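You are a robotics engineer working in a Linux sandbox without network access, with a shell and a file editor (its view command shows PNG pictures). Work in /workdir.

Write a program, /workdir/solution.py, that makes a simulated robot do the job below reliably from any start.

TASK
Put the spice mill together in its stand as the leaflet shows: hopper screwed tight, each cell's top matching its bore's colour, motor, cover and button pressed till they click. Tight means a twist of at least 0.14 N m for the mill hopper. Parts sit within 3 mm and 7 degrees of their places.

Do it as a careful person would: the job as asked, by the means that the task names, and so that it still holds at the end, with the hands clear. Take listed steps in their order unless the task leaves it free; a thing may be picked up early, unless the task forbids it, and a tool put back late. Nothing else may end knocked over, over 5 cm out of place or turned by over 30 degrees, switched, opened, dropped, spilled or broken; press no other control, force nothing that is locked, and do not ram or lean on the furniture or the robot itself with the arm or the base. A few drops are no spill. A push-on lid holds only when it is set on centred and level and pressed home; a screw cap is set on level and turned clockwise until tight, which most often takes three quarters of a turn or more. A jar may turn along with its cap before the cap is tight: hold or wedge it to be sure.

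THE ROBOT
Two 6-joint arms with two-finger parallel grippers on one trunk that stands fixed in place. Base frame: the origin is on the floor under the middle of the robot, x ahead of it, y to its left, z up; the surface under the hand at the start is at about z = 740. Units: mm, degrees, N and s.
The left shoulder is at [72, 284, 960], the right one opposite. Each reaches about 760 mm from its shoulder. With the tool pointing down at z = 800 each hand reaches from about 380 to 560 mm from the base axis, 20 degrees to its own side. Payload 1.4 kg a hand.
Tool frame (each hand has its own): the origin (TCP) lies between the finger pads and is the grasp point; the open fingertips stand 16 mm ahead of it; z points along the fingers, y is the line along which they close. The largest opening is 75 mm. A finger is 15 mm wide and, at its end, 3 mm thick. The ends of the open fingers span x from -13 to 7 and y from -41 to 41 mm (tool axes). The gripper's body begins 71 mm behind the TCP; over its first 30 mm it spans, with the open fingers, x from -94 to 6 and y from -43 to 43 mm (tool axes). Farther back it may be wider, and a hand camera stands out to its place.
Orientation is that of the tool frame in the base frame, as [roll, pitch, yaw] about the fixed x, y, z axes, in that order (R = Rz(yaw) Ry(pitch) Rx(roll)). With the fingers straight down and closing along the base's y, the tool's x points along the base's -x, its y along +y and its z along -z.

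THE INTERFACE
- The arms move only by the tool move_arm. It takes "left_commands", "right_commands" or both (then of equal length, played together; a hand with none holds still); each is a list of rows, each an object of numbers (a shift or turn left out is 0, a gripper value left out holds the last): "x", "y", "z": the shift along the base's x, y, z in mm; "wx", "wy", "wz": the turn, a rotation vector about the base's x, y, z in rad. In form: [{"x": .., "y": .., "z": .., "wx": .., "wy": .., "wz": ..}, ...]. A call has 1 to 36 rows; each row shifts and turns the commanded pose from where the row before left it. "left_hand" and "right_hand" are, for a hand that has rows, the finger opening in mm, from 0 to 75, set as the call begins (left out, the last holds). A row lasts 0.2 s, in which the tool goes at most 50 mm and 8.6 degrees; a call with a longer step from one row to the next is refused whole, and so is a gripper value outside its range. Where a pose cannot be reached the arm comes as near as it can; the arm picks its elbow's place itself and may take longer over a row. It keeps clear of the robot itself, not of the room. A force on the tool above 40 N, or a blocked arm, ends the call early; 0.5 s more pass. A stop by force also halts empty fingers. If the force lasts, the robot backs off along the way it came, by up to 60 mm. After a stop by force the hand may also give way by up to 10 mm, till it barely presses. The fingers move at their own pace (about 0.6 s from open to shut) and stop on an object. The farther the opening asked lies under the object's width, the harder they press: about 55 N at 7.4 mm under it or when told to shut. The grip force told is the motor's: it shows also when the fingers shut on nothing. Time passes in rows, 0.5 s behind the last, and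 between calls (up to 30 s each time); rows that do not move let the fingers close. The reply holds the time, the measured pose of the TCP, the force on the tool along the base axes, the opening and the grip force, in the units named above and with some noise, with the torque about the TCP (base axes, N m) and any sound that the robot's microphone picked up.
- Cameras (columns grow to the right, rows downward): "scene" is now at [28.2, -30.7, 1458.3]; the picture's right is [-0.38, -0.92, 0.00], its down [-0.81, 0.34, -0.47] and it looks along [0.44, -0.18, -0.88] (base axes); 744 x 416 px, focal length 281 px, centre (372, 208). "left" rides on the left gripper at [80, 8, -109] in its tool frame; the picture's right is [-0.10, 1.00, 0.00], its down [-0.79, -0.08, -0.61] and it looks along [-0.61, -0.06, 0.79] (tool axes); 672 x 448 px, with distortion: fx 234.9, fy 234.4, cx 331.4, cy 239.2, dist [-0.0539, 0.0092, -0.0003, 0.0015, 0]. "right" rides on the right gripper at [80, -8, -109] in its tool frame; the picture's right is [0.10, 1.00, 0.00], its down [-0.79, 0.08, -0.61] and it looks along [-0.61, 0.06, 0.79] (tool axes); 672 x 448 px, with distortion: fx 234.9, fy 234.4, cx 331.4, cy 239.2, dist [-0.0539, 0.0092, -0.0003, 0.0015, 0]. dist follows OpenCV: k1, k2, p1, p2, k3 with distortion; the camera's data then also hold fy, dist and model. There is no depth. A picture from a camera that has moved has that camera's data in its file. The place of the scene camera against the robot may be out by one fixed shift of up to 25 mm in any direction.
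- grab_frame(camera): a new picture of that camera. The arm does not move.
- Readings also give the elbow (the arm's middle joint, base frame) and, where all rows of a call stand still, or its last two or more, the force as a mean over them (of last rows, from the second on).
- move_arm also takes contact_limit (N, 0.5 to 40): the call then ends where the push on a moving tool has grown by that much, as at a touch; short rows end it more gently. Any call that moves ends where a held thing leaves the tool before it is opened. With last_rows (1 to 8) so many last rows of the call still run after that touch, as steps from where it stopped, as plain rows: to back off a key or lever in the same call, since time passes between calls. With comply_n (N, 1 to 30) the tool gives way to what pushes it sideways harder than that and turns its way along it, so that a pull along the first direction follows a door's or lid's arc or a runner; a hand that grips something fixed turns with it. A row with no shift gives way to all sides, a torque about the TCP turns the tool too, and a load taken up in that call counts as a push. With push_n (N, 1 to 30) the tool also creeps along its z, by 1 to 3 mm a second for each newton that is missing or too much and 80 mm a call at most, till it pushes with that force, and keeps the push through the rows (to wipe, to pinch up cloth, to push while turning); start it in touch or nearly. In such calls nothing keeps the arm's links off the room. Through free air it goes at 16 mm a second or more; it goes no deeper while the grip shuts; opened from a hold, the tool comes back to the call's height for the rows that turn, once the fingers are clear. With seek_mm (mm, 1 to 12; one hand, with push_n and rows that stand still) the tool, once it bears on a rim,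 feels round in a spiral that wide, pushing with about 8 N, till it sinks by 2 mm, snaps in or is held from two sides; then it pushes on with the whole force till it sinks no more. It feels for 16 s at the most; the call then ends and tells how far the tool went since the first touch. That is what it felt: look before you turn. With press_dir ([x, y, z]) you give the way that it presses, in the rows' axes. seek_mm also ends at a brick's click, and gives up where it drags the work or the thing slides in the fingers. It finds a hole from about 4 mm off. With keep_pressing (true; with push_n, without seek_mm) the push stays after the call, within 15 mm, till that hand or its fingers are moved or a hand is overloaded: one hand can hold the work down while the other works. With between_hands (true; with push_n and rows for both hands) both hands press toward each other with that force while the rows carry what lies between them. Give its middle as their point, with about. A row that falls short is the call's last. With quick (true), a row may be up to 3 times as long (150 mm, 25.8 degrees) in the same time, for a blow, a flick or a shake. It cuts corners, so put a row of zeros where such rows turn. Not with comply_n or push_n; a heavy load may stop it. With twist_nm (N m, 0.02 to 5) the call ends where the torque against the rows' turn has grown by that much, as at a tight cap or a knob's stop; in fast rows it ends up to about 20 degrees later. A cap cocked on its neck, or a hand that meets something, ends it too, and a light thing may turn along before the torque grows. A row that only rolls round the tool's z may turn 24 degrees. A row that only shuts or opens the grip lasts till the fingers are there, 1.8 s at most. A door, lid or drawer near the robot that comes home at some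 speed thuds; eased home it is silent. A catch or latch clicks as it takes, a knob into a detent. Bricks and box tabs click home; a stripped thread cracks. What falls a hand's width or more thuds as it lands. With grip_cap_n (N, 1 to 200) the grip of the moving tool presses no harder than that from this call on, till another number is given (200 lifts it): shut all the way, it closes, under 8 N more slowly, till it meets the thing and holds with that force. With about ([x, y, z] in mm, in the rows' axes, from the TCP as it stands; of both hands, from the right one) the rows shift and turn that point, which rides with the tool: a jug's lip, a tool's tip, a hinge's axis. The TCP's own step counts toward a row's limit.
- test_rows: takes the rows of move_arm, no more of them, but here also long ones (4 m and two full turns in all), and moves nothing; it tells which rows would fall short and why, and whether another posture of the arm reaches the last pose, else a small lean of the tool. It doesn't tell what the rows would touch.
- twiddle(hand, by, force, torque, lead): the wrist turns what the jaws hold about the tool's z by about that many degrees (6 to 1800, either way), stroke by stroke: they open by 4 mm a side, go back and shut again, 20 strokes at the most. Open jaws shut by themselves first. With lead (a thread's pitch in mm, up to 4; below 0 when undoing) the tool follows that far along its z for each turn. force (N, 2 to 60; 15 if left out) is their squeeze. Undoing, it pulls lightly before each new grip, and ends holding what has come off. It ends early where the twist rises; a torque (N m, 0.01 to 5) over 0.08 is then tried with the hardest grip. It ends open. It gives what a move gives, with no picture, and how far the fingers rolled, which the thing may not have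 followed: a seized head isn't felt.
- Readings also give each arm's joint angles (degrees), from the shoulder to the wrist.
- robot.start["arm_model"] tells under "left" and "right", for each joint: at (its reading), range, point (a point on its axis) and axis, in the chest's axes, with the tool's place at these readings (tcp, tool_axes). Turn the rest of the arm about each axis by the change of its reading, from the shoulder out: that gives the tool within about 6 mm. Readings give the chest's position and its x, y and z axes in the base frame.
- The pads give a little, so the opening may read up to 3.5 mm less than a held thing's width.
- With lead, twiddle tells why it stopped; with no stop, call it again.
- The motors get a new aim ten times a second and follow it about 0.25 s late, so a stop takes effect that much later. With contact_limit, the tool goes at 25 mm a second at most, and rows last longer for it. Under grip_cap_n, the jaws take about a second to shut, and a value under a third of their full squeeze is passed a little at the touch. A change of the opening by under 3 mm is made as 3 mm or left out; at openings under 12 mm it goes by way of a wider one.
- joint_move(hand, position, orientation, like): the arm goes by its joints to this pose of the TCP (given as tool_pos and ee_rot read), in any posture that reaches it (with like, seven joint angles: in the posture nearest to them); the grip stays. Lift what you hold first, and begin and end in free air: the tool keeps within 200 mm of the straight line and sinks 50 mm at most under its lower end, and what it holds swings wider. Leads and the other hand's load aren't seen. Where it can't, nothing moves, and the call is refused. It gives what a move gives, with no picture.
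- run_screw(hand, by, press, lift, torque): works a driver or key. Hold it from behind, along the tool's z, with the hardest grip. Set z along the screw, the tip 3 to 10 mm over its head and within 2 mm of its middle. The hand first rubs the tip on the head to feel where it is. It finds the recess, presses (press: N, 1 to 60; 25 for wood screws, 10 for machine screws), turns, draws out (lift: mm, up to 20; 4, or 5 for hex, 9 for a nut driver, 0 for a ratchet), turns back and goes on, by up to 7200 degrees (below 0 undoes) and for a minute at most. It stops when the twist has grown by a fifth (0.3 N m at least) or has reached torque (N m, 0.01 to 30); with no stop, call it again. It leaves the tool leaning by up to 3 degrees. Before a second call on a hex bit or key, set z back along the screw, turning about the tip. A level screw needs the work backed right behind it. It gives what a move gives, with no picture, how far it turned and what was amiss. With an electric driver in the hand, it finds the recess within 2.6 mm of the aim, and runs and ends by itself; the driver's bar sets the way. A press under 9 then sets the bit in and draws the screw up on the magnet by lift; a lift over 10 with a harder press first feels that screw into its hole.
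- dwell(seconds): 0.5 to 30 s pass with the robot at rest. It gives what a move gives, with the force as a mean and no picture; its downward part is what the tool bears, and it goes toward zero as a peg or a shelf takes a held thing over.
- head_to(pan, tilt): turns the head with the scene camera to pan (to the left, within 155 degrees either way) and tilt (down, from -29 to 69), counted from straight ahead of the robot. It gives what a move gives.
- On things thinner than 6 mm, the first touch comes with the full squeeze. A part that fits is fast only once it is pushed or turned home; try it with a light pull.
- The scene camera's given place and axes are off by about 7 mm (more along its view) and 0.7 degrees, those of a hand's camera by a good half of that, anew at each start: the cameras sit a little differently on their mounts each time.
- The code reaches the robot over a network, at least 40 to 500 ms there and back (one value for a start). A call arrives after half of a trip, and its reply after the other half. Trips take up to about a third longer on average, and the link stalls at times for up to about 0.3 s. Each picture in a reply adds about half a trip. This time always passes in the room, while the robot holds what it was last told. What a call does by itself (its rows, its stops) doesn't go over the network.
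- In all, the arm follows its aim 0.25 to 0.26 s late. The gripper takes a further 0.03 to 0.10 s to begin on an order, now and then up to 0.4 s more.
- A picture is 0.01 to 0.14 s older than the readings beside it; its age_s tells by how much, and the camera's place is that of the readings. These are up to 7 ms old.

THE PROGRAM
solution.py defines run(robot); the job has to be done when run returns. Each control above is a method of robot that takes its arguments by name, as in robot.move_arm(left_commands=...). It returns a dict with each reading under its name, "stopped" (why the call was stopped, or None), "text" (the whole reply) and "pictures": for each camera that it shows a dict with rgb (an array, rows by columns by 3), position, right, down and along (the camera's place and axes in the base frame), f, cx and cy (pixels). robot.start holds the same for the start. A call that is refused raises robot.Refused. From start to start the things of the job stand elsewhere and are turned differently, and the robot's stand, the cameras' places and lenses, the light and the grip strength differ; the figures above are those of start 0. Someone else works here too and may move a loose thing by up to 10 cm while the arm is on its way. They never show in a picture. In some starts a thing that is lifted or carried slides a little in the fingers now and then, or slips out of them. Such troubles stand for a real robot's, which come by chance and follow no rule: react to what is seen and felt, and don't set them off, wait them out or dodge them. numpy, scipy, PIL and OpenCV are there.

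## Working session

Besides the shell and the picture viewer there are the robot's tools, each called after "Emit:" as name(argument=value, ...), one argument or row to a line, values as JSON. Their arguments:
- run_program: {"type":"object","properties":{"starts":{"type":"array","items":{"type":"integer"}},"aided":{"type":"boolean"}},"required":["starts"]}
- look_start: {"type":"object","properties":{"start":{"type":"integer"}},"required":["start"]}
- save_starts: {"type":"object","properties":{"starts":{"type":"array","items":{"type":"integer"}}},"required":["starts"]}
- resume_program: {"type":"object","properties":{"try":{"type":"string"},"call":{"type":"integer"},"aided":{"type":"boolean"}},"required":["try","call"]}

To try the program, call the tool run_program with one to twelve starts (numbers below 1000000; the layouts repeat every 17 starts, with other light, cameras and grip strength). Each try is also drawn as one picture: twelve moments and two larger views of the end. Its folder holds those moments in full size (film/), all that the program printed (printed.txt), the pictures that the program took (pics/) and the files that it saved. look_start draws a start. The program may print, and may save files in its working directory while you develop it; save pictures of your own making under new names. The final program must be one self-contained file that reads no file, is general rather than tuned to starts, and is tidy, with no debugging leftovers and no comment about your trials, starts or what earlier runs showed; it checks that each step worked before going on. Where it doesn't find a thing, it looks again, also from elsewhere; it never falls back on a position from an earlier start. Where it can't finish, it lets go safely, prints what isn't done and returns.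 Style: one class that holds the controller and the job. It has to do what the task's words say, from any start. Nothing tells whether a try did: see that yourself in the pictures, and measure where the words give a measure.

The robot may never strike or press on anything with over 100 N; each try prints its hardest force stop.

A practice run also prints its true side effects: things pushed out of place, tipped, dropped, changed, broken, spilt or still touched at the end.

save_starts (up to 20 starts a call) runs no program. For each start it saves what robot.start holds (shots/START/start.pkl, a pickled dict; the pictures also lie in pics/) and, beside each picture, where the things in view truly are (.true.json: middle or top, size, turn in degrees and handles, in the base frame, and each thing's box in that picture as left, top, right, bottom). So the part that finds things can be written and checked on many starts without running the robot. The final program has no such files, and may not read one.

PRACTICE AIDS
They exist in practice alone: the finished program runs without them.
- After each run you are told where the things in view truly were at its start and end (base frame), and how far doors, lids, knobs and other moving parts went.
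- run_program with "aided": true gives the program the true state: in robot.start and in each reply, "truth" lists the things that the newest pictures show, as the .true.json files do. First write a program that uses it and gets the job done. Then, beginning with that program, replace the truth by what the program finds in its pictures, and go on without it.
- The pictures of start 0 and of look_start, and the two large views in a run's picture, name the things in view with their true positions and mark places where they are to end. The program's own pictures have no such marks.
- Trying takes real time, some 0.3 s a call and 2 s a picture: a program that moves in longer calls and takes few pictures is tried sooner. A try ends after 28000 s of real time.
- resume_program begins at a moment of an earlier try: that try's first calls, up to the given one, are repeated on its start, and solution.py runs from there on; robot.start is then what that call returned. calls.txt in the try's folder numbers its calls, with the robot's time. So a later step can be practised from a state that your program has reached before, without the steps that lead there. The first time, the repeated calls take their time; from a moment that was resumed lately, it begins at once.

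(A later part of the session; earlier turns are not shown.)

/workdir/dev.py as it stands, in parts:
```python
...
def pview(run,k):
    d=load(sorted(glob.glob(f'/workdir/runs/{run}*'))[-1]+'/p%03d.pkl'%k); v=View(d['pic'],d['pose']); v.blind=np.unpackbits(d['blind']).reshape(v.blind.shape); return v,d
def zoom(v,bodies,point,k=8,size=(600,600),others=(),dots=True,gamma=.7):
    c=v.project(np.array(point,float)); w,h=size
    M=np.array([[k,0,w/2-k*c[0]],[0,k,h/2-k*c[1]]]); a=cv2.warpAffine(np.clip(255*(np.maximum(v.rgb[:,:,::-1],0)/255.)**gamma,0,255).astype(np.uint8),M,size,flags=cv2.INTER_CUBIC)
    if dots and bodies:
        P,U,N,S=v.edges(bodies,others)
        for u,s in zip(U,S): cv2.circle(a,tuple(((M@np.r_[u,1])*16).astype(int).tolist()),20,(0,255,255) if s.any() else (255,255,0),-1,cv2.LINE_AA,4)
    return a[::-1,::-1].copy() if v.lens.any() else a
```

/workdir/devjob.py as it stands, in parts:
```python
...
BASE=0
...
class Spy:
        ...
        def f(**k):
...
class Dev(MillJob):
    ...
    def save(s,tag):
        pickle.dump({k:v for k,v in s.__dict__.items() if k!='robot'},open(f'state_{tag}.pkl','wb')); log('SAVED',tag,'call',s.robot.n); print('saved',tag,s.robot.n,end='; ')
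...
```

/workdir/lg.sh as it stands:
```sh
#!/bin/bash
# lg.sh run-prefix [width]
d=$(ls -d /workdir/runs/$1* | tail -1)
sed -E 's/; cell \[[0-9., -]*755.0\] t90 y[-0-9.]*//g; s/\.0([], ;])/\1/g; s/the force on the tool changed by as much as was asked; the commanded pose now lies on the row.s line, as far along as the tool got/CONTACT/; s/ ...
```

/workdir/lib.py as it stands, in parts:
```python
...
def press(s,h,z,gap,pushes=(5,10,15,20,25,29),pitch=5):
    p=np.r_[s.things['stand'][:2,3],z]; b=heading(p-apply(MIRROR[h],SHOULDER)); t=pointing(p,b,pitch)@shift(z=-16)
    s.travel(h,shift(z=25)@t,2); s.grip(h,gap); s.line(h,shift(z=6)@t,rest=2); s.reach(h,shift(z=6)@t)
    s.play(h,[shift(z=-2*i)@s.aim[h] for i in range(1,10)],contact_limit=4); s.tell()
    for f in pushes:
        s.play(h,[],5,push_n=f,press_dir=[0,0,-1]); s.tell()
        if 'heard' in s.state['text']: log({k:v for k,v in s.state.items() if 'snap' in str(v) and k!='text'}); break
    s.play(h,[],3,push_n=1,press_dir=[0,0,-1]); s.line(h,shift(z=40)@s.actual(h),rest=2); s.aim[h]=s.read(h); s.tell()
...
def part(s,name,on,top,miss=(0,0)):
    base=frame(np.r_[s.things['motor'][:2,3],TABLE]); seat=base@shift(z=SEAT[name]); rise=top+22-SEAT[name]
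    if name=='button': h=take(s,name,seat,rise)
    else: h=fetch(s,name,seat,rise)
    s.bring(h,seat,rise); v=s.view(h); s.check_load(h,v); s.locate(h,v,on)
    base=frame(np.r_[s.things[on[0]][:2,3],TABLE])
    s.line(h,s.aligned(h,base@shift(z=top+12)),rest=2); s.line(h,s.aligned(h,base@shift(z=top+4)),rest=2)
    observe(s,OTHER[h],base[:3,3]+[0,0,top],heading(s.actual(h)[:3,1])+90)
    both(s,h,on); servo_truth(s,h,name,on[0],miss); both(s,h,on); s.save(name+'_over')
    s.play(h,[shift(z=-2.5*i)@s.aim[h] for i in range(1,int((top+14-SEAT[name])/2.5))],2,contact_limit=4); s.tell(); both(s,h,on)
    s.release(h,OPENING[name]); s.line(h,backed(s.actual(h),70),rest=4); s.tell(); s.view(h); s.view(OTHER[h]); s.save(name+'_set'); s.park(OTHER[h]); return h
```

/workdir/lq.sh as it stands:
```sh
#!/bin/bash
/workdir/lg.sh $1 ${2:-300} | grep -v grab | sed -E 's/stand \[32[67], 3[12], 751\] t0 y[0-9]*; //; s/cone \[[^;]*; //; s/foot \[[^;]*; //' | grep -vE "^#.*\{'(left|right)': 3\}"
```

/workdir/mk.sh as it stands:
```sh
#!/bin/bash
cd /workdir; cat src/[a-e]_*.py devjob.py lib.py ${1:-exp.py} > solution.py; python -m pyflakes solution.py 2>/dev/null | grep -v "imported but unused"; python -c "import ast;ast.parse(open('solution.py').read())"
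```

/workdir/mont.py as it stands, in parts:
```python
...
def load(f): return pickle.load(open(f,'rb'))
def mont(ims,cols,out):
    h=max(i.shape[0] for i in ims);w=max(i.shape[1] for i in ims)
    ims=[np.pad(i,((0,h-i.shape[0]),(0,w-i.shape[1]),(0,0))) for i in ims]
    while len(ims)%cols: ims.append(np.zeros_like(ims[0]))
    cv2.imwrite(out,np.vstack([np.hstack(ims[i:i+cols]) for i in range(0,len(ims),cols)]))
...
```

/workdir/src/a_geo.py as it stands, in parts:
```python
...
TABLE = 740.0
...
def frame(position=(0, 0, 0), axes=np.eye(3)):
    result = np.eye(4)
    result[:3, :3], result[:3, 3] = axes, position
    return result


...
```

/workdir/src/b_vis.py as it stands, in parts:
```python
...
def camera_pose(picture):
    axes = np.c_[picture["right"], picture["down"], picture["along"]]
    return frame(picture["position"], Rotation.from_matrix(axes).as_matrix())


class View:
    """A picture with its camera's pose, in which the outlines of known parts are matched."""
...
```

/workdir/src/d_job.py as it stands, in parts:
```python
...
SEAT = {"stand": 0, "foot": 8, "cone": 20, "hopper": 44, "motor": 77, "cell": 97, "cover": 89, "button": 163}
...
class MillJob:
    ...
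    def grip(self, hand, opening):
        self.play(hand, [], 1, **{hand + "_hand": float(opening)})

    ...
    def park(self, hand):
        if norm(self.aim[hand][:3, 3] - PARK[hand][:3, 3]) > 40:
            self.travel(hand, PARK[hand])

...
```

```bash
cd /workdir && ./lq.sh 026 300 | tail -n +12 | head -90
```

```text
#258 t428.4  {'right': 7} [590.4 -225.1 835.3] [-179.7 20.7 -118.3] F[1.58 0.18 -0.95] T[0 0.02 0] g49.4/50.9
   load cover m 0.61 change [-1.6 -0.5 -3.4 -0.   0.1 -0.1] axis [27.4 50.3 -0.3] truth [587, -229, 830] tilt 90 yaw -33 est-truth [ 1.9 -6.1  0.5]
   pivot [-6.8 -0.1  0.9  0.  50.  -0.3] [1.5 2.  2.7 5.1 inf inf inf inf]
   spot [ 362.  -236.2  770.9] 0.7629298812329627 215
#260 t433.2  {'right': 16} [360.9 -231.7 809] [-179.8 20.8 -119.5] F[0.8 -1.5 -0.2] T[0.04 0.02 0.02] g49.4/51.2
#261 t434.9  {'right': 5} [360.4 -231.5 775.5] [-179.5 21 -119.4] F[0.03 -0.09 -0.06] T[0 0.06 0.05] g49.4/51.2
#262 t437.1  {'right': 11, 'contact_limit': 4} [360.6 -231.1 768.8] [-179.5 21 -119.4] F[0.2 0.4 3] T[-0.07 0.08 -0.02] g49.4/50.9 stopped in row 7 (right hand): CONTACT
#263 t438.3  {'right': 1, 'right_hand': 61.0} [360.8 -231.2 768.9] [-179.5 21.1 -119.4] F[-0.05 0.02 0.46] T[0.06 -0.01 -0.01] g61.6/0.1
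#264 t439.2  {'right': 1} [361.2 -231.6 770.8] [-179.6 21 -119.5] F[0.2 0.3 -1.2] T[-0.03 -0.01 0] g61.6/0.1
#265 t442.9  {'right': 15} [363.2 -225.1 771] [-179.5 -28.4 -120] F[-0.93 -0.8 0.63] T[0.04 0.05 -0.01] g61.6/0.0
#268 t446.2  {'right': 1, 'right_hand': 0.0} [363.5 -224.9 767.7] [-179.8 -28.8 -119.8] F[-1.15 -0.67 0.69] T[0.03 0 0.03] g49.8/51.1
#269 t448.3  {'right': 7} [364.7 -224.7 815.7] [-179.5 -28.3 -120] F[0.71 0.55 -0.99] T[0.02 -0.03 -0.01] g49.8/50.7
   load cover m 0.79 change [ 4.  -0.9 -1.5  0.  -0.2 -0.1] axis [28.4 49.8  0.8] truth [360, -238, 812] tilt 89 yaw -126 est-truth [-0.5 -6.4  1.8]
SAVED cover_held call 270
#271 t453.7  {'right': 20} [321.9 32.9 955.4] [-178.6 59.6 -128.6] F[0.62 0.54 -0.35] T[-0.02 0 0.02] g49.8/50.8
   load cover m 0.62 change [-0.   0.   0.   0.   0.  -0.1] axis [ 0.4  1.1 57.3] truth [325, 30, 936] tilt 2 yaw -129 est-truth [ 1.9 -2.1  2.2]
   locate ['motor'] m 0.70 moved [ 0.2 -1.2  0. ] axis [ 0.1 -0.1 57.3] truth [326, 31, 846] tilt 0 yaw 93 est-truth [ 1.2 -1.2  0. ] err [ 2.2 -5.9 -5.7 -0.7  0.3 -0.6]
   observe 1.5345906061623653 35.9628604192674
#275 t462.6  {'left': 23} [275.1 110.2 901.7] [179.8 40.1 118.9] F[0.19 -0.25 0.05] T[0.02 0.03 0.03] g0.0/36.0
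   load cover m 0.58 change [ 1.4 -0.4 -1.1  0.  -0.4 -0.1] axis [-0.3  0.5 57.3] truth [323, 28, 921] tilt 2 yaw -129 est-truth [ 3.  -2.8 -2.5]
   locate ['motor'] m 0.60 moved [ 0.8 -0.8 -0.1] axis [-0.1 -0.2 57.3] truth [326, 31, 846] tilt 0 yaw 93 est-truth [ 2.1 -2.  -0.1] err [ 1.8 -5.  -5.5 -0.8  0.5 -0.6]
   locate ['motor'] m 0.52 moved [ 1.8  2.1 -0.1] axis [-0.   0.  57.3] truth [326, 31, 846] tilt 0 yaw 93 est-truth [ 3.8  0.1 -0.2] err [-0.3  1.1  1.4  0.2  0.   0.4]
   truth miss [3. 3.] 2 0
   truth miss [0. 0.] 1 0
   load cover m 0.64 change [-1.2  0.3  1.  -0.   0.2  0. ] axis [ 0.1  0.7 57.3] truth [326, 31, 921] tilt 1 yaw -129 est-truth [ 2.9 -1.1 -1.1]
   locate ['motor'] m 0.63 moved [-1.1 -1.1  0. ] axis [-0.  -0.  57.3] truth [326, 31, 846] tilt 0 yaw 93 est-truth [ 2.8 -1.1 -0.1] err [ 2.3 -4.5 -5.5 -0.8  0.5 -0.4]
   locate ['motor'] m 0.51 moved [ 0.8  0.6 -0.1] axis [ 0.   0.2 57.3] truth [326, 31, 846] tilt 0 yaw 93 est-truth [ 3.5 -0.5 -0.2] err [-0.5  0.8  1.8  0.4 -0.   0. ]
SAVED cover_over call 285
#286 t474.4  {'right': 25, 'contact_limit': 4} [325.9 34.8 889.1] [179.9 61.3 -130.1] F[-0.6 -0.1 3.3] T[-0.18 0.12 -0.02] g49.8/51.4 stopped in row 24 (right hand): CONTACT
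TRUTH  hopper [327, 32, 804] t1 y-130; motor [328, 32, 847] t1 y92; cover [328, 33, 871] t1 y-129.0
   load cover m 0.74 change [ 0.1 -0.  -0.1 -0.1  0.2  0.1] axis [-0.2 -0.1 57.3] truth [328, 33, 871] tilt 1 yaw -129 est-truth [ 3.1  0.5 -2.2]
   locate ['motor'] m 0.29 moved [-1.3 -0.7  0.2] axis [ 0.1  0.2 57.3] truth [328, 32, 847] tilt 1 yaw 92 est-truth [ 0.2 -2.2 -1.1] err [ 3.2 -3.7 -6.9 -0.7  0.4 -0.3]
   locate ['motor'] m 0.25 moved [ 1.6  1.  -0. ] axis [ 0.2  0.2 57.3] truth [327, 32, 847] tilt 1 yaw 92 est-truth [ 2.8 -1.2 -1.1] err [-1.1  0.5  1.8  0.4 -0.1 -0. ]
#290 t477.3  {'right': 1, 'right_hand': 75.0} [325.2 35.3 889.3] [179.9 61.4 -130] F[0.4 0.37 0.02] T[0.01 0 0.01] g74.5/0.0
#291 t479.8  {'right': 9} [301.6 9.5 949.4] [-179.8 61.5 -129.4] F[0.18 0.01 -0.87] T[0.05 -0.04 0.04] g74.5/0.1
TRUTH  hopper [327, 31, 804] t0 y-130; motor [327, 31, 846] t0 y92; cover [327, 32, 870] t0 y-131.0
SAVED cover_set call 294
#295 t485.7  {'left': 21} [126.9 538.6 1019.2] [179.1 -0.1 -105.1] F[-0.8 -0.8 -1.2] T[-0.02 0.01 -0.02] g0.0/35.9
#296 t491.5  {'right': 24} [128.2 -544.2 1023.8] [179.2 0.5 104.6] F[0.2 1.5 -1] T[-0.02 0.01 -0.03] g74.5/0.1
#297 t496.9  {'left': 23} [323.5 29.5 949] [179.5 5.8 135] F[-1.32 0.88 -0.81] T[-0.01 0 -0.01] g0.0/35.8
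#298 t498  {'left': 1, 'left_hand': 22.0} [323.7 28.8 949.7] [179.4 5.8 134.8] F[-0.61 0.67 -0.22] T[-0.02 -0.01 0] g22.0/0.0
#299 t499.5  {'left': 4} [323.3 29.2 930.1] [179.4 5.6 134.9] F[0.2 0.28 0.11] T[0.01 0 0.02] g22.0/0.1
#303 t505.2  {'left': 9, 'contact_limit': 4} [327.3 30.7 922.5] [179.3 6 134.9] F[-0.5 0.7 0.6] T[0 -0.01 0.01] g22.0/0 stopped in row 5 (left hand): CONTACT
TRUTH  hopper [327, 31, 804] t0 y-130; motor [327, 31, 846] t0 y92; cover [327, 32, 870] t0 y-131.0
#305 t507.2  {'left': 5, 'push_n': 5, 'press_dir': [0, 0, -1]} [327.7 31.3 921.9] [179.5 6 134.7] F[-0.61 -0.34 4.61] T[0.02 0 0] g22.0/0.2
TRUTH  hopper [327, 31, 804] t0 y-130; motor [327, 31, 846] t0 y92; cover [327, 32, 870] t0 y-131.0
#307 t509.3  {'left': 5, 'push_n': 10, 'press_dir': [0, 0, -1]} [326.8 31.8 921.2] [179.5 5.8 134.7] F[0.35 -1.4 10.07] T[0.09 0.07 -0.01] g22.0/0.1
TRUTH  hopper [327, 31, 804] t0 y-130; motor [327, 32, 846] t0 y92; cover [326, 32, 870] t1 y-131.0
#309 t511.3  {'left': 5, 'push_n': 15, 'press_dir': [0, 0, -1]} [327 31.3 919.8] [179.6 6.2 134.7] F[0.68 -1.85 13.88] T[0.09 -0.01 -0.01] g22.0/0 heard: snap
TRUTH  hopper [327, 31, 804] t0 y-130; motor [327, 32, 846] t0 y92; cover [327, 32, 869] t0 y-131.0
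{'heard': 'snap'}
#311 t512.9  {'left': 3, 'push_n': 1, 'press_dir': [0, 0, -1]} [327.5 30.9 921.2] [179.6 6.2 134.7] F[-0.92 0.3 3.22] T[0 -0.03 0.01] g22.0/0.1
#312 t514.6  {'left': 5} [328.1 31.1 957.2] [179.6 6 134.6] F[-0.37 0.77 -0.45] T[-0.01 -0.01 0.01] g22.0/0.2
TRUTH  hopper [327, 31, 804] t0 y-130; motor [327, 31, 846] t0 y92; cover [327, 31, 869] t0 y-131.0
SAVED cover_in call 313
#314 t516.2  {'left': 1, 'left_hand': 75.0} [328.6 31.8 957.9] [179.5 6 134.6] F[-0.07 -0.11 -0.02] T[-0.02 -0.02 0] g74.9/0.0
SETBACK no grasp for the button
SETBACK no grasp for the button
SETBACK no grasp for the button
Traceback (most recent call last):
  File "solution.py", line 904, in run
    try: script(s)
         ~~~~~~^^^
  File "solution.py", line 1050, in script
    h=part(s,'button',['cover'],169)
  File "solution.py", line 1032, in part
    if name=='button': h=take(s,name,seat,rise)
                         ~~~~^^^^^^^^^^^^^^^^^^
  File "solution.py", line 941, in take
    raise Setback('gave up')
<run_path>.Setback: gave up
```

```bash
cd /workdir && python - <<'E'
from dev import *
import os
ks=sorted(int(f[-7:-4]) for f in glob.glob('runs/026_start10/p*.pkl')); print(ks)
ims=[]
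for k in ks[-6:]:
    v,d=pview('026',k); ims.append(zoom(v,[], (327,31,880),k=3,size=(560,620),gamma=.85))
mont(ims,3,'tmp/a.png')
E
cat > exp.py <<'E'
RESUME='026_start10/state_cover_in.pkl'; BASE=313
SEAT.update(cover=88,button=170)
def script(s):
    s.things['cover']=frame((327,31,828)); s.grip('left',75); s.park('left')
    h=part(s,'button',['cover'],170)
    s.park('right'); press(s,'left',TABLE+184,0); s.save('button_in')
E
sed -i 's/int((top+14-SEAT\[name\])\/2.5)/int((top+24-SEAT[name])\/2.5)/' lib.py; ./mk.sh
```

```text
[0, 1, 2, 3, 4, 5, 6, 7, 12, 13, 15, 16, 18, 19]
```

View /workdir/tmp/a.png

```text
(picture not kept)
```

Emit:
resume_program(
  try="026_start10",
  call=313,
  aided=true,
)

```text
start 10: the program ran to its end; ended at 516 s after 1 calls; force stops 0; side effects: none; picture: runs/027_start10/film.png
truly, at the start (base frame, mm): mill stand middle [470.0, 41.0, 751.0], turned 109.0 degrees; mill foot middle [566.0, 154.0, 762.0], turned -81.0 degrees; grinding cone middle [678.0, 6.0, 773.0], turned -16.0 degrees; battery cell middle [446.0, -65.0, 755.0], turned -85.0 degrees; battery cell middle [449.0, -98.0, 755.0], turned -85.0 degrees; battery cell middle [452.0, -132.0, 755.0], turned -85.0 degrees; battery cell middle [454.0, -166.0, 755.0], turned -85.0 degrees; mill hopper middle [569.0, -117.0, 760.0], turned 89.0 degrees; motor unit middle [608.0, 11.0, 769.0], turned 109.0 degrees; mill cover middle [595.0, -222.0, 765.0], turned -119.0 degrees; mill button middle [344.0, -121.0, 747.0], turned 76.0 degrees; drive spindle middle [450.0, -483.0, 777.0], turned -90.0 degrees; food pusher middle [450.0, -619.0, 767.0], turned -90.0 degrees; paddle knob middle [450.0, -550.0, 748.0], turned 180.0 degrees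; whipping paddle middle [480.0, -385.0, 769.0], turned -75.0 degrees; processor base middle [575.0, -571.0, 807.0], turned -90.0 degrees
truly, at the end (base frame, mm): mill stand middle [327.0, 31.0, 751.0], turned 100.0 degrees; mill foot middle [327.0, 31.0, 770.0], turned -134.0 degrees; grinding cone middle [326.0, 32.0, 793.0], turned -72.0 degrees; battery cell middle [446.0, -65.0, 755.0], turned -85.0 degrees; battery cell middle [449.0, -98.0, 755.0], turned -85.0 degrees; battery cell middle [452.0, -132.0, 755.0], turned -85.0 degrees; battery cell middle [454.0, -166.0, 755.0], turned -85.0 degrees; mill hopper middle [327.0, 31.0, 804.0], turned -130.0 degrees; motor unit middle [327.0, 31.0, 846.0], turned 92.0 degrees; mill cover middle [327.0, 31.0, 869.0], turned -131.0 degrees; mill button middle [344.0, -121.0, 747.0], turned 76.0 degrees; cell rest middle [450.0, -115.0, 747.0], turned -85.0 degrees; drive spindle middle [450.0, -483.0, 777.0], turned -90.0 degrees; food pusher middle [450.0, -619.0, 767.0], turned -90.0 degrees; paddle knob middle [450.0, -550.0, 748.0], turned 180.0 degrees
 distance_to(name, pose, centres))
                            ~~~~~~~~~~~^^^^^^^^^^^^^^^^^^^^^
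  File "solution.py", line 491, in distance_to
    out = np.hypot(local[..., 0], local[..., 1]) - RADIUS[kind(name)]
                                                   ~~~~~~^^^^^^^^^^^^
KeyError: 'junk'
```

```bash
cd /workdir && ./lq.sh 027 300 | sed -E 's/hopper \[[^;]*; //; s/motor \[[^;]*; //' | head -90
```

```text
#314 t516.2  {'left': 1, 'left_hand': 75.0} [328.7 31.7 957.8] [179.5 6 134.6] F[0.35 -0.1 -0.28] T[-0.04 -0.01 -0.01] g74.9/0.1
Traceback (most recent call last):
  File "solution.py", line 904, in run
    try: script(s)
         ~~~~~~^^^
  File "solution.py", line 1044, in script
    s.things['cover']=frame((327,31,828)); s.grip('left',75); s.park('left')
                                                              ~~~~~~^^^^^^^^
  File "solution.py", line 658, in park
    self.travel(hand, PARK[hand])
    ~~~~~~~~~~~^^^^^^^^^^^^^^^^^^
  File "solution.py", line 625, in travel
    tight = self.clearance(hand, ends, carried) - 2
            ~~~~~~~~~~~~~~^^^^^^^^^^^^^^^^^^^^^
  File "solution.py", line 609, in clearance
    room = np.minimum(room, distance_to(name, pose, centres))
                            ~~~~~~~~~~~^^^^^^^^^^^^^^^^^^^^^
  File "solution.py", line 491, in distance_to
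    out = np.hypot(local[..., 0], local[..., 1]) - RADIUS[kind(name)]
                                                   ~~~~~~^^^^^^^^^^^^
KeyError: 'junk'
```

```bash
cd /workdir && sed -i "2a RADIUS['junk'],HEIGHT['junk']=70,75" exp.py && ./mk.sh
```

```text
(no output)
```

Emit:
resume_program(
  try="026_start10",
  call=313,
  aided=true,
)

```text
start 10: the program ran to its end; ended at 611 s after 62 calls; force stops 0; side effects: none; picture: runs/028_start10/film.png
truly, at the start (base frame, mm): mill stand middle [470.0, 41.0, 751.0], turned 109.0 degrees; mill foot middle [566.0, 154.0, 762.0], turned -81.0 degrees; grinding cone middle [678.0, 6.0, 773.0], turned -16.0 degrees; battery cell middle [446.0, -65.0, 755.0], turned -85.0 degrees; battery cell middle [449.0, -98.0, 755.0], turned -85.0 degrees; battery cell middle [452.0, -132.0, 755.0], turned -85.0 degrees; battery cell middle [454.0, -166.0, 755.0], turned -85.0 degrees; mill hopper middle [569.0, -117.0, 760.0], turned 89.0 degrees; motor unit middle [608.0, 11.0, 769.0], turned 109.0 degrees; mill cover middle [595.0, -222.0, 765.0], turned -119.0 degrees; mill button middle [344.0, -121.0, 747.0], turned 76.0 degrees; drive spindle middle [450.0, -483.0, 777.0], turned -90.0 degrees; food pusher middle [450.0, -619.0, 767.0], turned -90.0 degrees; paddle knob middle [450.0, -550.0, 748.0], turned 180.0 degrees; whipping paddle middle [480.0, -385.0, 769.0], turned -75.0 degrees; processor base middle [575.0, -571.0, 807.0], turned -90.0 degrees
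truly, at the end (base frame, mm): mill stand middle [327.0, 31.0, 751.0], turned 100.0 degrees; mill foot middle [326.0, 31.0, 770.0], turned -134.0 degrees; grinding cone middle [326.0, 31.0, 793.0], turned -72.0 degrees; battery cell middle [446.0, -65.0, 755.0], turned -85.0 degrees; battery cell middle [449.0, -98.0, 755.0], turned -85.0 degrees; battery cell middle [452.0, -132.0, 755.0], turned -85.0 degrees; battery cell middle [454.0, -166.0, 755.0], turned -85.0 degrees; mill hopper middle [326.0, 31.0, 804.0], turned -130.0 degrees; motor unit middle [326.0, 31.0, 846.0], turned 92.0 degrees; mill cover middle [326.0, 31.0, 869.0], turned -131.0 degrees; mill button middle [326.0, 31.0, 909.0], turned 99.0 degrees; cell rest middle [450.0, -115.0, 747.0], turned -85.0 degrees; drive spindle middle [450.0, -483.0, 777.0], turned -90.0 degrees; food pusher middle [450.0, -619.0, 767.0], turned -90.0 degrees; paddle knob middle [450.0, -550.0, 748.0], turned 180.0 degrees
saved button_over 343; saved button_set 352; saved button_in 375;
```

```bash
cd /workdir && ./lq.sh 028 300 | sed -E 's/hopper \[[^;]*; //; s/motor \[[^;]*; //' | head -90
```

```text
#314 t516.2  {'left': 1, 'left_hand': 75.0} [328.7 31.7 957.8] [179.5 6 134.6] F[0.35 -0.1 -0.28] T[-0.04 -0.01 -0.01] g74.9/0.1
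#315 t521.2  {'left': 21} [131.2 542.3 1020] [178.8 -0.2 -105.4] F[0.6 1.3 -0.7] T[-0.02 0 0.03] g74.9/0.0
#316 t523.1  {'right': 1, 'right_hand': 75.0} [128 -544.5 1024] [179.2 0.6 104.6] F[0.38 -0.12 0.01] T[-0.02 0.03 -0.02] g74.5/0.0
#317 t528.4  {'right': 23} [334.3 -121.7 835.4] [179.1 11 -150.3] F[0.01 0.03 0.55] T[0.03 0 -0.01] g74.5/0.1
   locate ['button'] m 0.85 moved [ 1.1  0.4 -0.2] axis [-0.  -0.  57.3] truth [344, -121, 747] tilt 0 yaw 76 est-truth [ 1.1  0.4 -0.2] err [ 0.4 -4.6  3.2 -0.9  0.5 -0. ]
#319 t531.9  {'right': 7, 'right_hand': 50} [338.3 -118.7 791.7] [179.1 10.7 -150.2] F[-0.27 0.04 0.65] T[0.02 0.03 -0.01] g49.8/0.0
   locate ['button'] m 0.86 moved [ 0.2  0.1 -0. ] axis [ 0.  -0.1 57.3] truth [344, -121, 747] tilt 0 yaw 76 est-truth [ 1.3  0.5 -0.2] err [ 0.4 -4.5  3.5 -1.1  0.4 -0.1]
#321 t533.5  {'right': 2} [340.4 -118.7 777.4] [178.9 10.9 -150.4] F[0.1 -0.4 0.4] T[-0.03 0 0] g49.8/0.0
#322 t535.4  {'right': 6, 'contact_limit': 12} [341.8 -118.9 757.3] [178.9 10.7 -150.6] F[-0.82 0.14 2.27] T[-0.01 -0.07 -0.03] g49.4/0.1
#326 t540.9  {'right': 1, 'right_hand': 0.0} [342.5 -118.5 756.5] [179.4 10.3 -149.9] F[-0.85 -0.49 8.26] T[-0.04 0.09 0] g23.2/51.5
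#328 t544.4  {'right': 7} [338.4 -120.2 825.9] [179.2 11.1 -150.2] F[0.42 0.09 -0.58] T[0.01 -0.03 0.01] g22.8/51.3
   load button m 0.76 change [-0.7 -0.8  0.5 -0.  -0.   0. ] axis [-0.6 -0.7 57.3] truth [340, -123, 815] tilt 1 yaw 76 est-truth [2.  0.3 0.8]
#330 t548.2  {'right': 13} [326.3 33.2 949.3] [179.5 10.5 -126.6] F[-0.99 -1.01 -0.48] T[-0.03 -0.05 -0.04] g22.8/50.7
   load button m 0.77 change [-0.2 -0.   0.4 -0.  -0.   0. ] axis [-0.2 -0.1 57.3] truth [328, 32, 937] tilt 0 yaw 99 est-truth [ 1.5 -2.   2.6]
   locate ['cover'] m 0.59 moved [ 0.2 -0.8  0.2] axis [ 0.1  0.1 57.3] truth [327, 31, 869] tilt 0 yaw -131 est-truth [ 0.2 -0.8  0.2] err [ 1.  -5.1 -0.1 -0.7 -0.8 -0.1]
   observe 1.4599720942200818 18.595121094682654
#334 t558.5  {'left': 27} [237.5 64 933.5] [-179.2 40.3 160.4] F[-0.44 0.8 -0.32] T[0.01 0 -0.02] g74.9/0.1
   load button m 0.67 change [ 0.2  0.  -0.2  0.  -0.1 -0. ] axis [ 0.   0.  57.3] truth [324, 28, 922] tilt 1 yaw 99 est-truth [ 2.  -0.5 -0.9]
   locate ['cover'] m 0.63 moved [ 0.1  0.2 -0. ] axis [ 0.1  0.1 57.3] truth [327, 31, 869] tilt 0 yaw -131 est-truth [ 0.4 -0.6  0.1] err [ 0.9 -5.3  0.3 -0.7 -0.8 -0.1]
   locate ['cover'] m 0.76 moved [0.7 1.8 0.1] axis [ 0.1  0.1 57.3] truth [327, 31, 869] tilt 0 yaw -131 est-truth [1.1 1.2 0.2] err [-2.  -0.1 -2.3  1.   0.8 -0.2]
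   truth miss [3. 3.] 1 0
   truth miss [0. 0.] 1 0
   load button m 0.64 change [-0.  0.  0.  0. -0. -0.] axis [-0.2 -0.4 57.3] truth [327, 31, 923] tilt 1 yaw 99 est-truth [ 1.3 -0.8 -0.8]
   locate ['cover'] m 0.62 moved [-0.3 -1.2 -0.1] axis [ 0.1  0.1 57.3] truth [327, 31, 869] tilt 0 yaw -131 est-truth [ 0.8 -0.1  0.2] err [ 1.  -4.7  0.5 -0.7 -0.8 -0.1]
   locate ['cover'] m 0.75 moved [0.1 0.9 0. ] axis [ 0.1  0.1 57.3] truth [327, 31, 869] tilt 0 yaw -131 est-truth [0.8 0.8 0.2] err [-2.  -0.4 -2.4  0.9  0.8 -0.2]
SAVED button_over call 343
#344 t565.4  {'right': 10, 'contact_limit': 4} [325.8 33.2 922.5] [179.1 9.7 -126.9] F[-0.6 -0.5 -2.6] T[0.03 0.01 0.02] g22.8/50.8 heard: snap stopped in row 7 (right hand): CONTACT
TRUTH  cover [327, 32, 870] t0 y-131; button [327, 32, 910] t1 y99.0
   load button m 0.65 change [ 0.5  0.  -0.6 -0.  -0.1  0. ] axis [-0.3 -0.5 57.3] truth [327, 32, 910] tilt 1 yaw 99 est-truth [ 1.7 -0.8 -0.2]
   locate ['cover'] m 0.63 moved [ 0.1 -0.5  0. ] axis [ 0.4  0.3 57.3] truth [327, 32, 870] tilt 0 yaw -131 est-truth [ 1.  -0.7 -0.8] err [ 0.9 -4.6  0.6 -0.4 -1.  -0.1]
   locate ['cover'] m 0.62 moved [0.2 0.3 0.1] axis [ 0.4  0.3 57.3] truth [327, 32, 870] tilt 0 yaw -131 est-truth [ 1.2 -0.4 -0.7] err [-2.1 -0.6 -2.6  1.   0.8 -0.2]
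#348 t567.9  {'right': 1, 'right_hand': 50.0} [325.8 33.3 922.5] [179.1 9.7 -126.9] F[-0.07 -0.11 -0.64] T[-0.02 -0.01 -0.02] g49.8/0.1
#349 t570.4  {'right': 9} [322.1 28.1 993.7] [179.1 9.9 -126.9] F[-0.87 -1.39 -0.46] T[0.02 -0.03 -0.03] g49.8/0.1
TRUTH  cover [326, 31, 869] t0 y-131; button [326, 31, 909] t0 y99.0
SAVED button_set call 352
#353 t577.2  {'left': 24} [129.5 541.9 1022.4] [178.8 -0.8 -105.1] F[-0.3 -1.5 -0.4] T[0.01 0.03 0] g74.9/0.0
#354 t582.8  {'right': 24} [130 -546.8 1019.4] [-179.6 1.7 105] F[0.8 -0.9 0.7] T[0.01 0.01 -0.01] g49.8/0.0
#355 t588.2  {'left': 23} [325.3 35 967.8] [179.3 4.7 134.5] F[-0.28 0.22 0.07] T[0.02 0 0.02] g74.9/0.1
#356 t589.5  {'left': 1, 'left_hand': 0.0} [326.9 34.2 968] [179.2 4.9 134.6] F[-0.27 0.33 -0.11] T[0 0.01 0.01] g0.0/39.3
#357 t591  {'left': 4} [326.1 34 948.4] [179.2 4.6 134.5] F[0.93 -0.86 0.17] T[0.03 0.03 -0.02] g0.0/39.3
#359 t594.8  {'left': 9, 'contact_limit': 4} [327.9 33 935.8] [179.2 5.1 134.7] F[-1.4 0.5 -0.5] T[-0.02 0.03 -0.01] g0.0/39.5 stopped in row 9 (left hand): CONTACT
TRUTH  cover [326, 31, 869] t0 y-131; button [326, 31, 909] t0 y99.0
#361 t596.9  {'left': 5, 'push_n': 5, 'press_dir': [0, 0, -1]} [327.8 33.3 935.1] [179.1 5.7 134.7] F[0.06 0.06 3.93] T[-0.02 0.01 0] g0.0/39.0
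TRUTH  cover [326, 31, 869] t0 y-131; button [326, 31, 909] t0 y99.0
#363 t598.9  {'left': 5, 'push_n': 10, 'press_dir': [0, 0, -1]} [327.8 34.1 934.3] [179.1 5.7 134.8] F[1.2 -1.22 10.37] T[0.03 0.03 0.02] g0.0/39.5
TRUTH  cover [326, 31, 869] t0 y-131; button [326, 31, 909] t0 y99.0
#365 t600.9  {'left': 5, 'push_n': 15, 'press_dir': [0, 0, -1]} [327.7 34.3 933.8] [179.1 6 134.8] F[1.26 -1.01 14.05] T[0.01 0.03 -0.01] g0.0/39.5
TRUTH  cover [326, 31, 869] t0 y-131; button [326, 31, 909] t0 y99.0
#367 t602.9  {'left': 5, 'push_n': 20, 'press_dir': [0, 0, -1]} [327.5 33.8 933] [179.2 6.1 134.8] F[0.18 -0.48 18.53] T[0 0.02 0.03] g0.0/39.1
TRUTH  cover [326, 31, 869] t0 y-131; button [326, 31, 909] t0 y99.0
#369 t605  {'left': 5, 'push_n': 25, 'press_dir': [0, 0, -1]} [327.1 34.9 931.7] [179.1 5.9 134.8] F[0.33 -0.53 23.83] T[0.02 0.05 0.01] g0.0/39.6
TRUTH  cover [326, 31, 869] t0 y-131; button [326, 31, 909] t0 y99.0
#371 t607  {'left': 5, 'push_n': 29, 'press_dir': [0, 0, -1]} [325.9 35.2 929.9] [179.2 5.9 134.7] F[0.75 -0.9 27.45] T[0.01 0.06 0] g0.0/39.2
TRUTH  cover [326, 31, 869] t0 y-131; button [326, 31, 909] t1 y99.0
#373 t608.6  {'left': 3, 'push_n': 1, 'press_dir': [0, 0, -1]} [327.8 33.8 934.5] [179.2 5.7 134.7] F[-0.91 0.25 10.41] T[0.01 0 -0.01] g0.0/39.3
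#374 t610.4  {'left': 5} [328.5 33.8 973] [179.2 5.6 134.7] F[-0.89 1.11 -0.09] T[-0.03 0.01 -0.01] g0.0/39.6
TRUTH  cover [326, 31, 869] t0 y-131; button [326, 31, 909] t0 y99.0
SAVED button_in call 375
```

```bash
cd /workdir && python - <<'E'
from dev import *
import json
rows=[]
S=[(s,load(f'runs/008_start{s}/scene.pkl')) for s in (10,8,1,15)]
for s in (0,2,5,9,13,16):
    S.append((s,(load(f'shots/{s}/start.pkl')['pictures']['scene'],json.load(open(f'shots/{s}/pics/000_scene.true.json'))['things'])))
for s,(p,T) in S:
    v=View(p,camera_pose(p))
    for n in ['mill stand','mill foot','grinding cone','mill hopper','motor unit','battery cell','mill cover','mill button','drive spindle','whipping paddle','processor lid']:
        t=[t for t in T if t['name']==n and 'box' in t]
        if not t: rows.append(np.zeros((140,140,3),np.uint8)); continue
        b=t[0]['box']; c=np.array([b[0]+b[2],b[1]+b[3]])/2
        M=np.array([[3.5,0,70-3.5*c[0]],[0,3.5,70-3.5*c[1]]]); rows.append(cv2.warpAffine(np.clip(v.rgb[:,:,::-1],0,255).astype(np.uint8),M,(140,140),flags=cv2.INTER_CUBIC))
mont(rows,11,'tmp/a.png')
E
```

```text
(no output)
```

View /workdir/tmp/a.png

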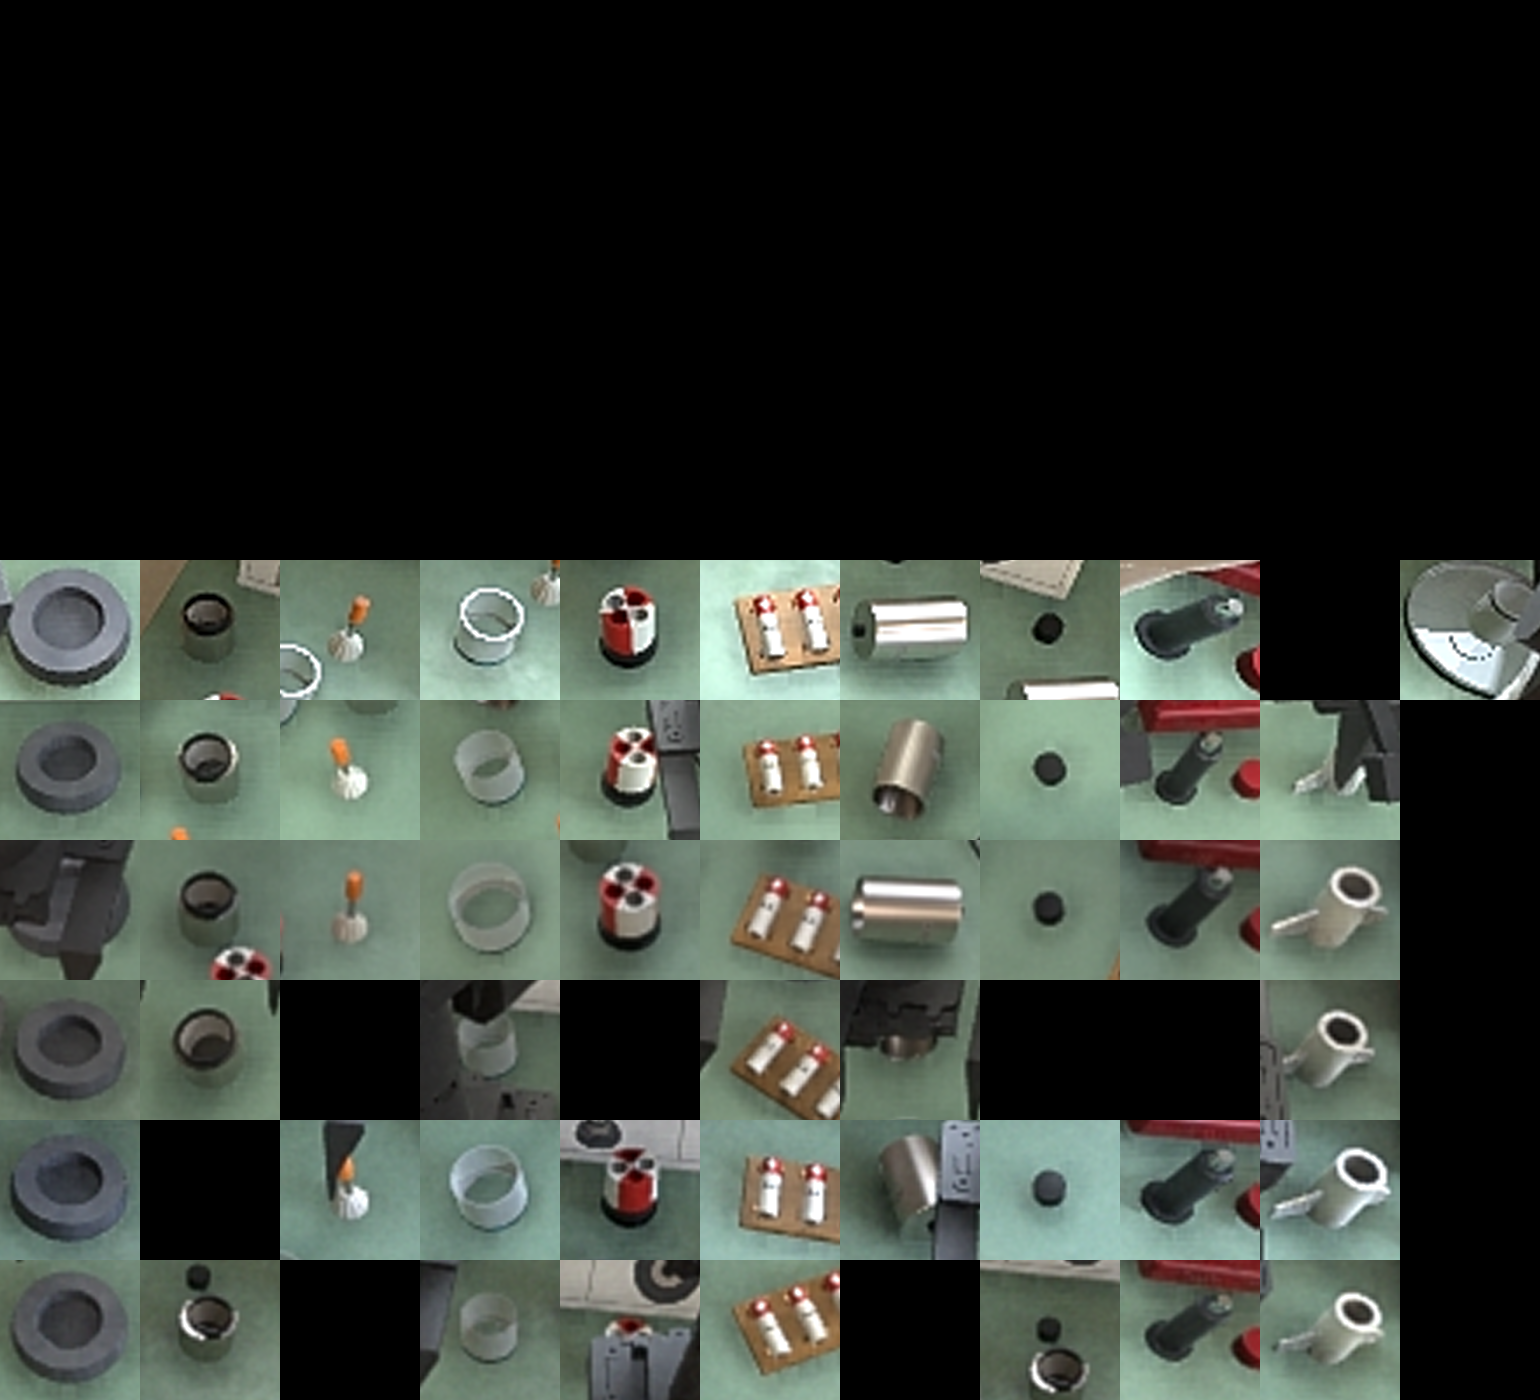

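Emit:
save_starts(
  starts=[17,18,19,20,21,22,23,24,25,26,27,28,29,30,31,32,33],
)

```text
shots/17: start.pkl, pics/000_scene.true.json, pics/000_right.true.json, pics/000_left.true.json
shots/18: start.pkl, pics/000_scene.true.json, pics/000_right.true.json, pics/000_left.true.json
shots/19: start.pkl, pics/000_scene.true.json, pics/000_right.true.json, pics/000_left.true.json
shots/20: start.pkl, pics/000_scene.true.json, pics/000_right.true.json, pics/000_left.true.json
shots/21: start.pkl, pics/000_scene.true.json, pics/000_right.true.json, pics/000_left.true.json
shots/22: start.pkl, pics/000_scene.true.json, pics/000_right.true.json, pics/000_left.true.json
shots/23: start.pkl, pics/000_scene.true.json, pics/000_right.true.json, pics/000_left.true.json
shots/24: start.pkl, pics/000_scene.true.json, pics/000_right.true.json, pics/000_left.true.json
shots/25: start.pkl, pics/000_scene.true.json, pics/000_right.true.json, pics/000_left.true.json
shots/26: start.pkl, pics/000_scene.true.json, pics/000_right.true.json, pics/000_left.true.json
shots/27: start.pkl, pics/000_scene.true.json, pics/000_right.true.json, pics/000_left.true.json
shots/28: start.pkl, pics/000_scene.true.json, pics/000_right.true.json, pics/000_left.true.json
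shots/29: start.pkl, pics/000_scene.true.json, pics/000_right.true.json, pics/000_left.true.json
shots/30: start.pkl, pics/000_scene.true.json, pics/000_right.true.json, pics/000_left.true.json
shots/31: start.pkl, pics/000_scene.true.json, pics/000_right.true.json, pics/000_left.true.json
shots/32: start.pkl, pics/000_scene.true.json, pics/000_right.true.json, pics/000_left.true.json
shots/33: start.pkl, pics/000_scene.true.json, pics/000_right.true.json, pics/000_left.true.json
```

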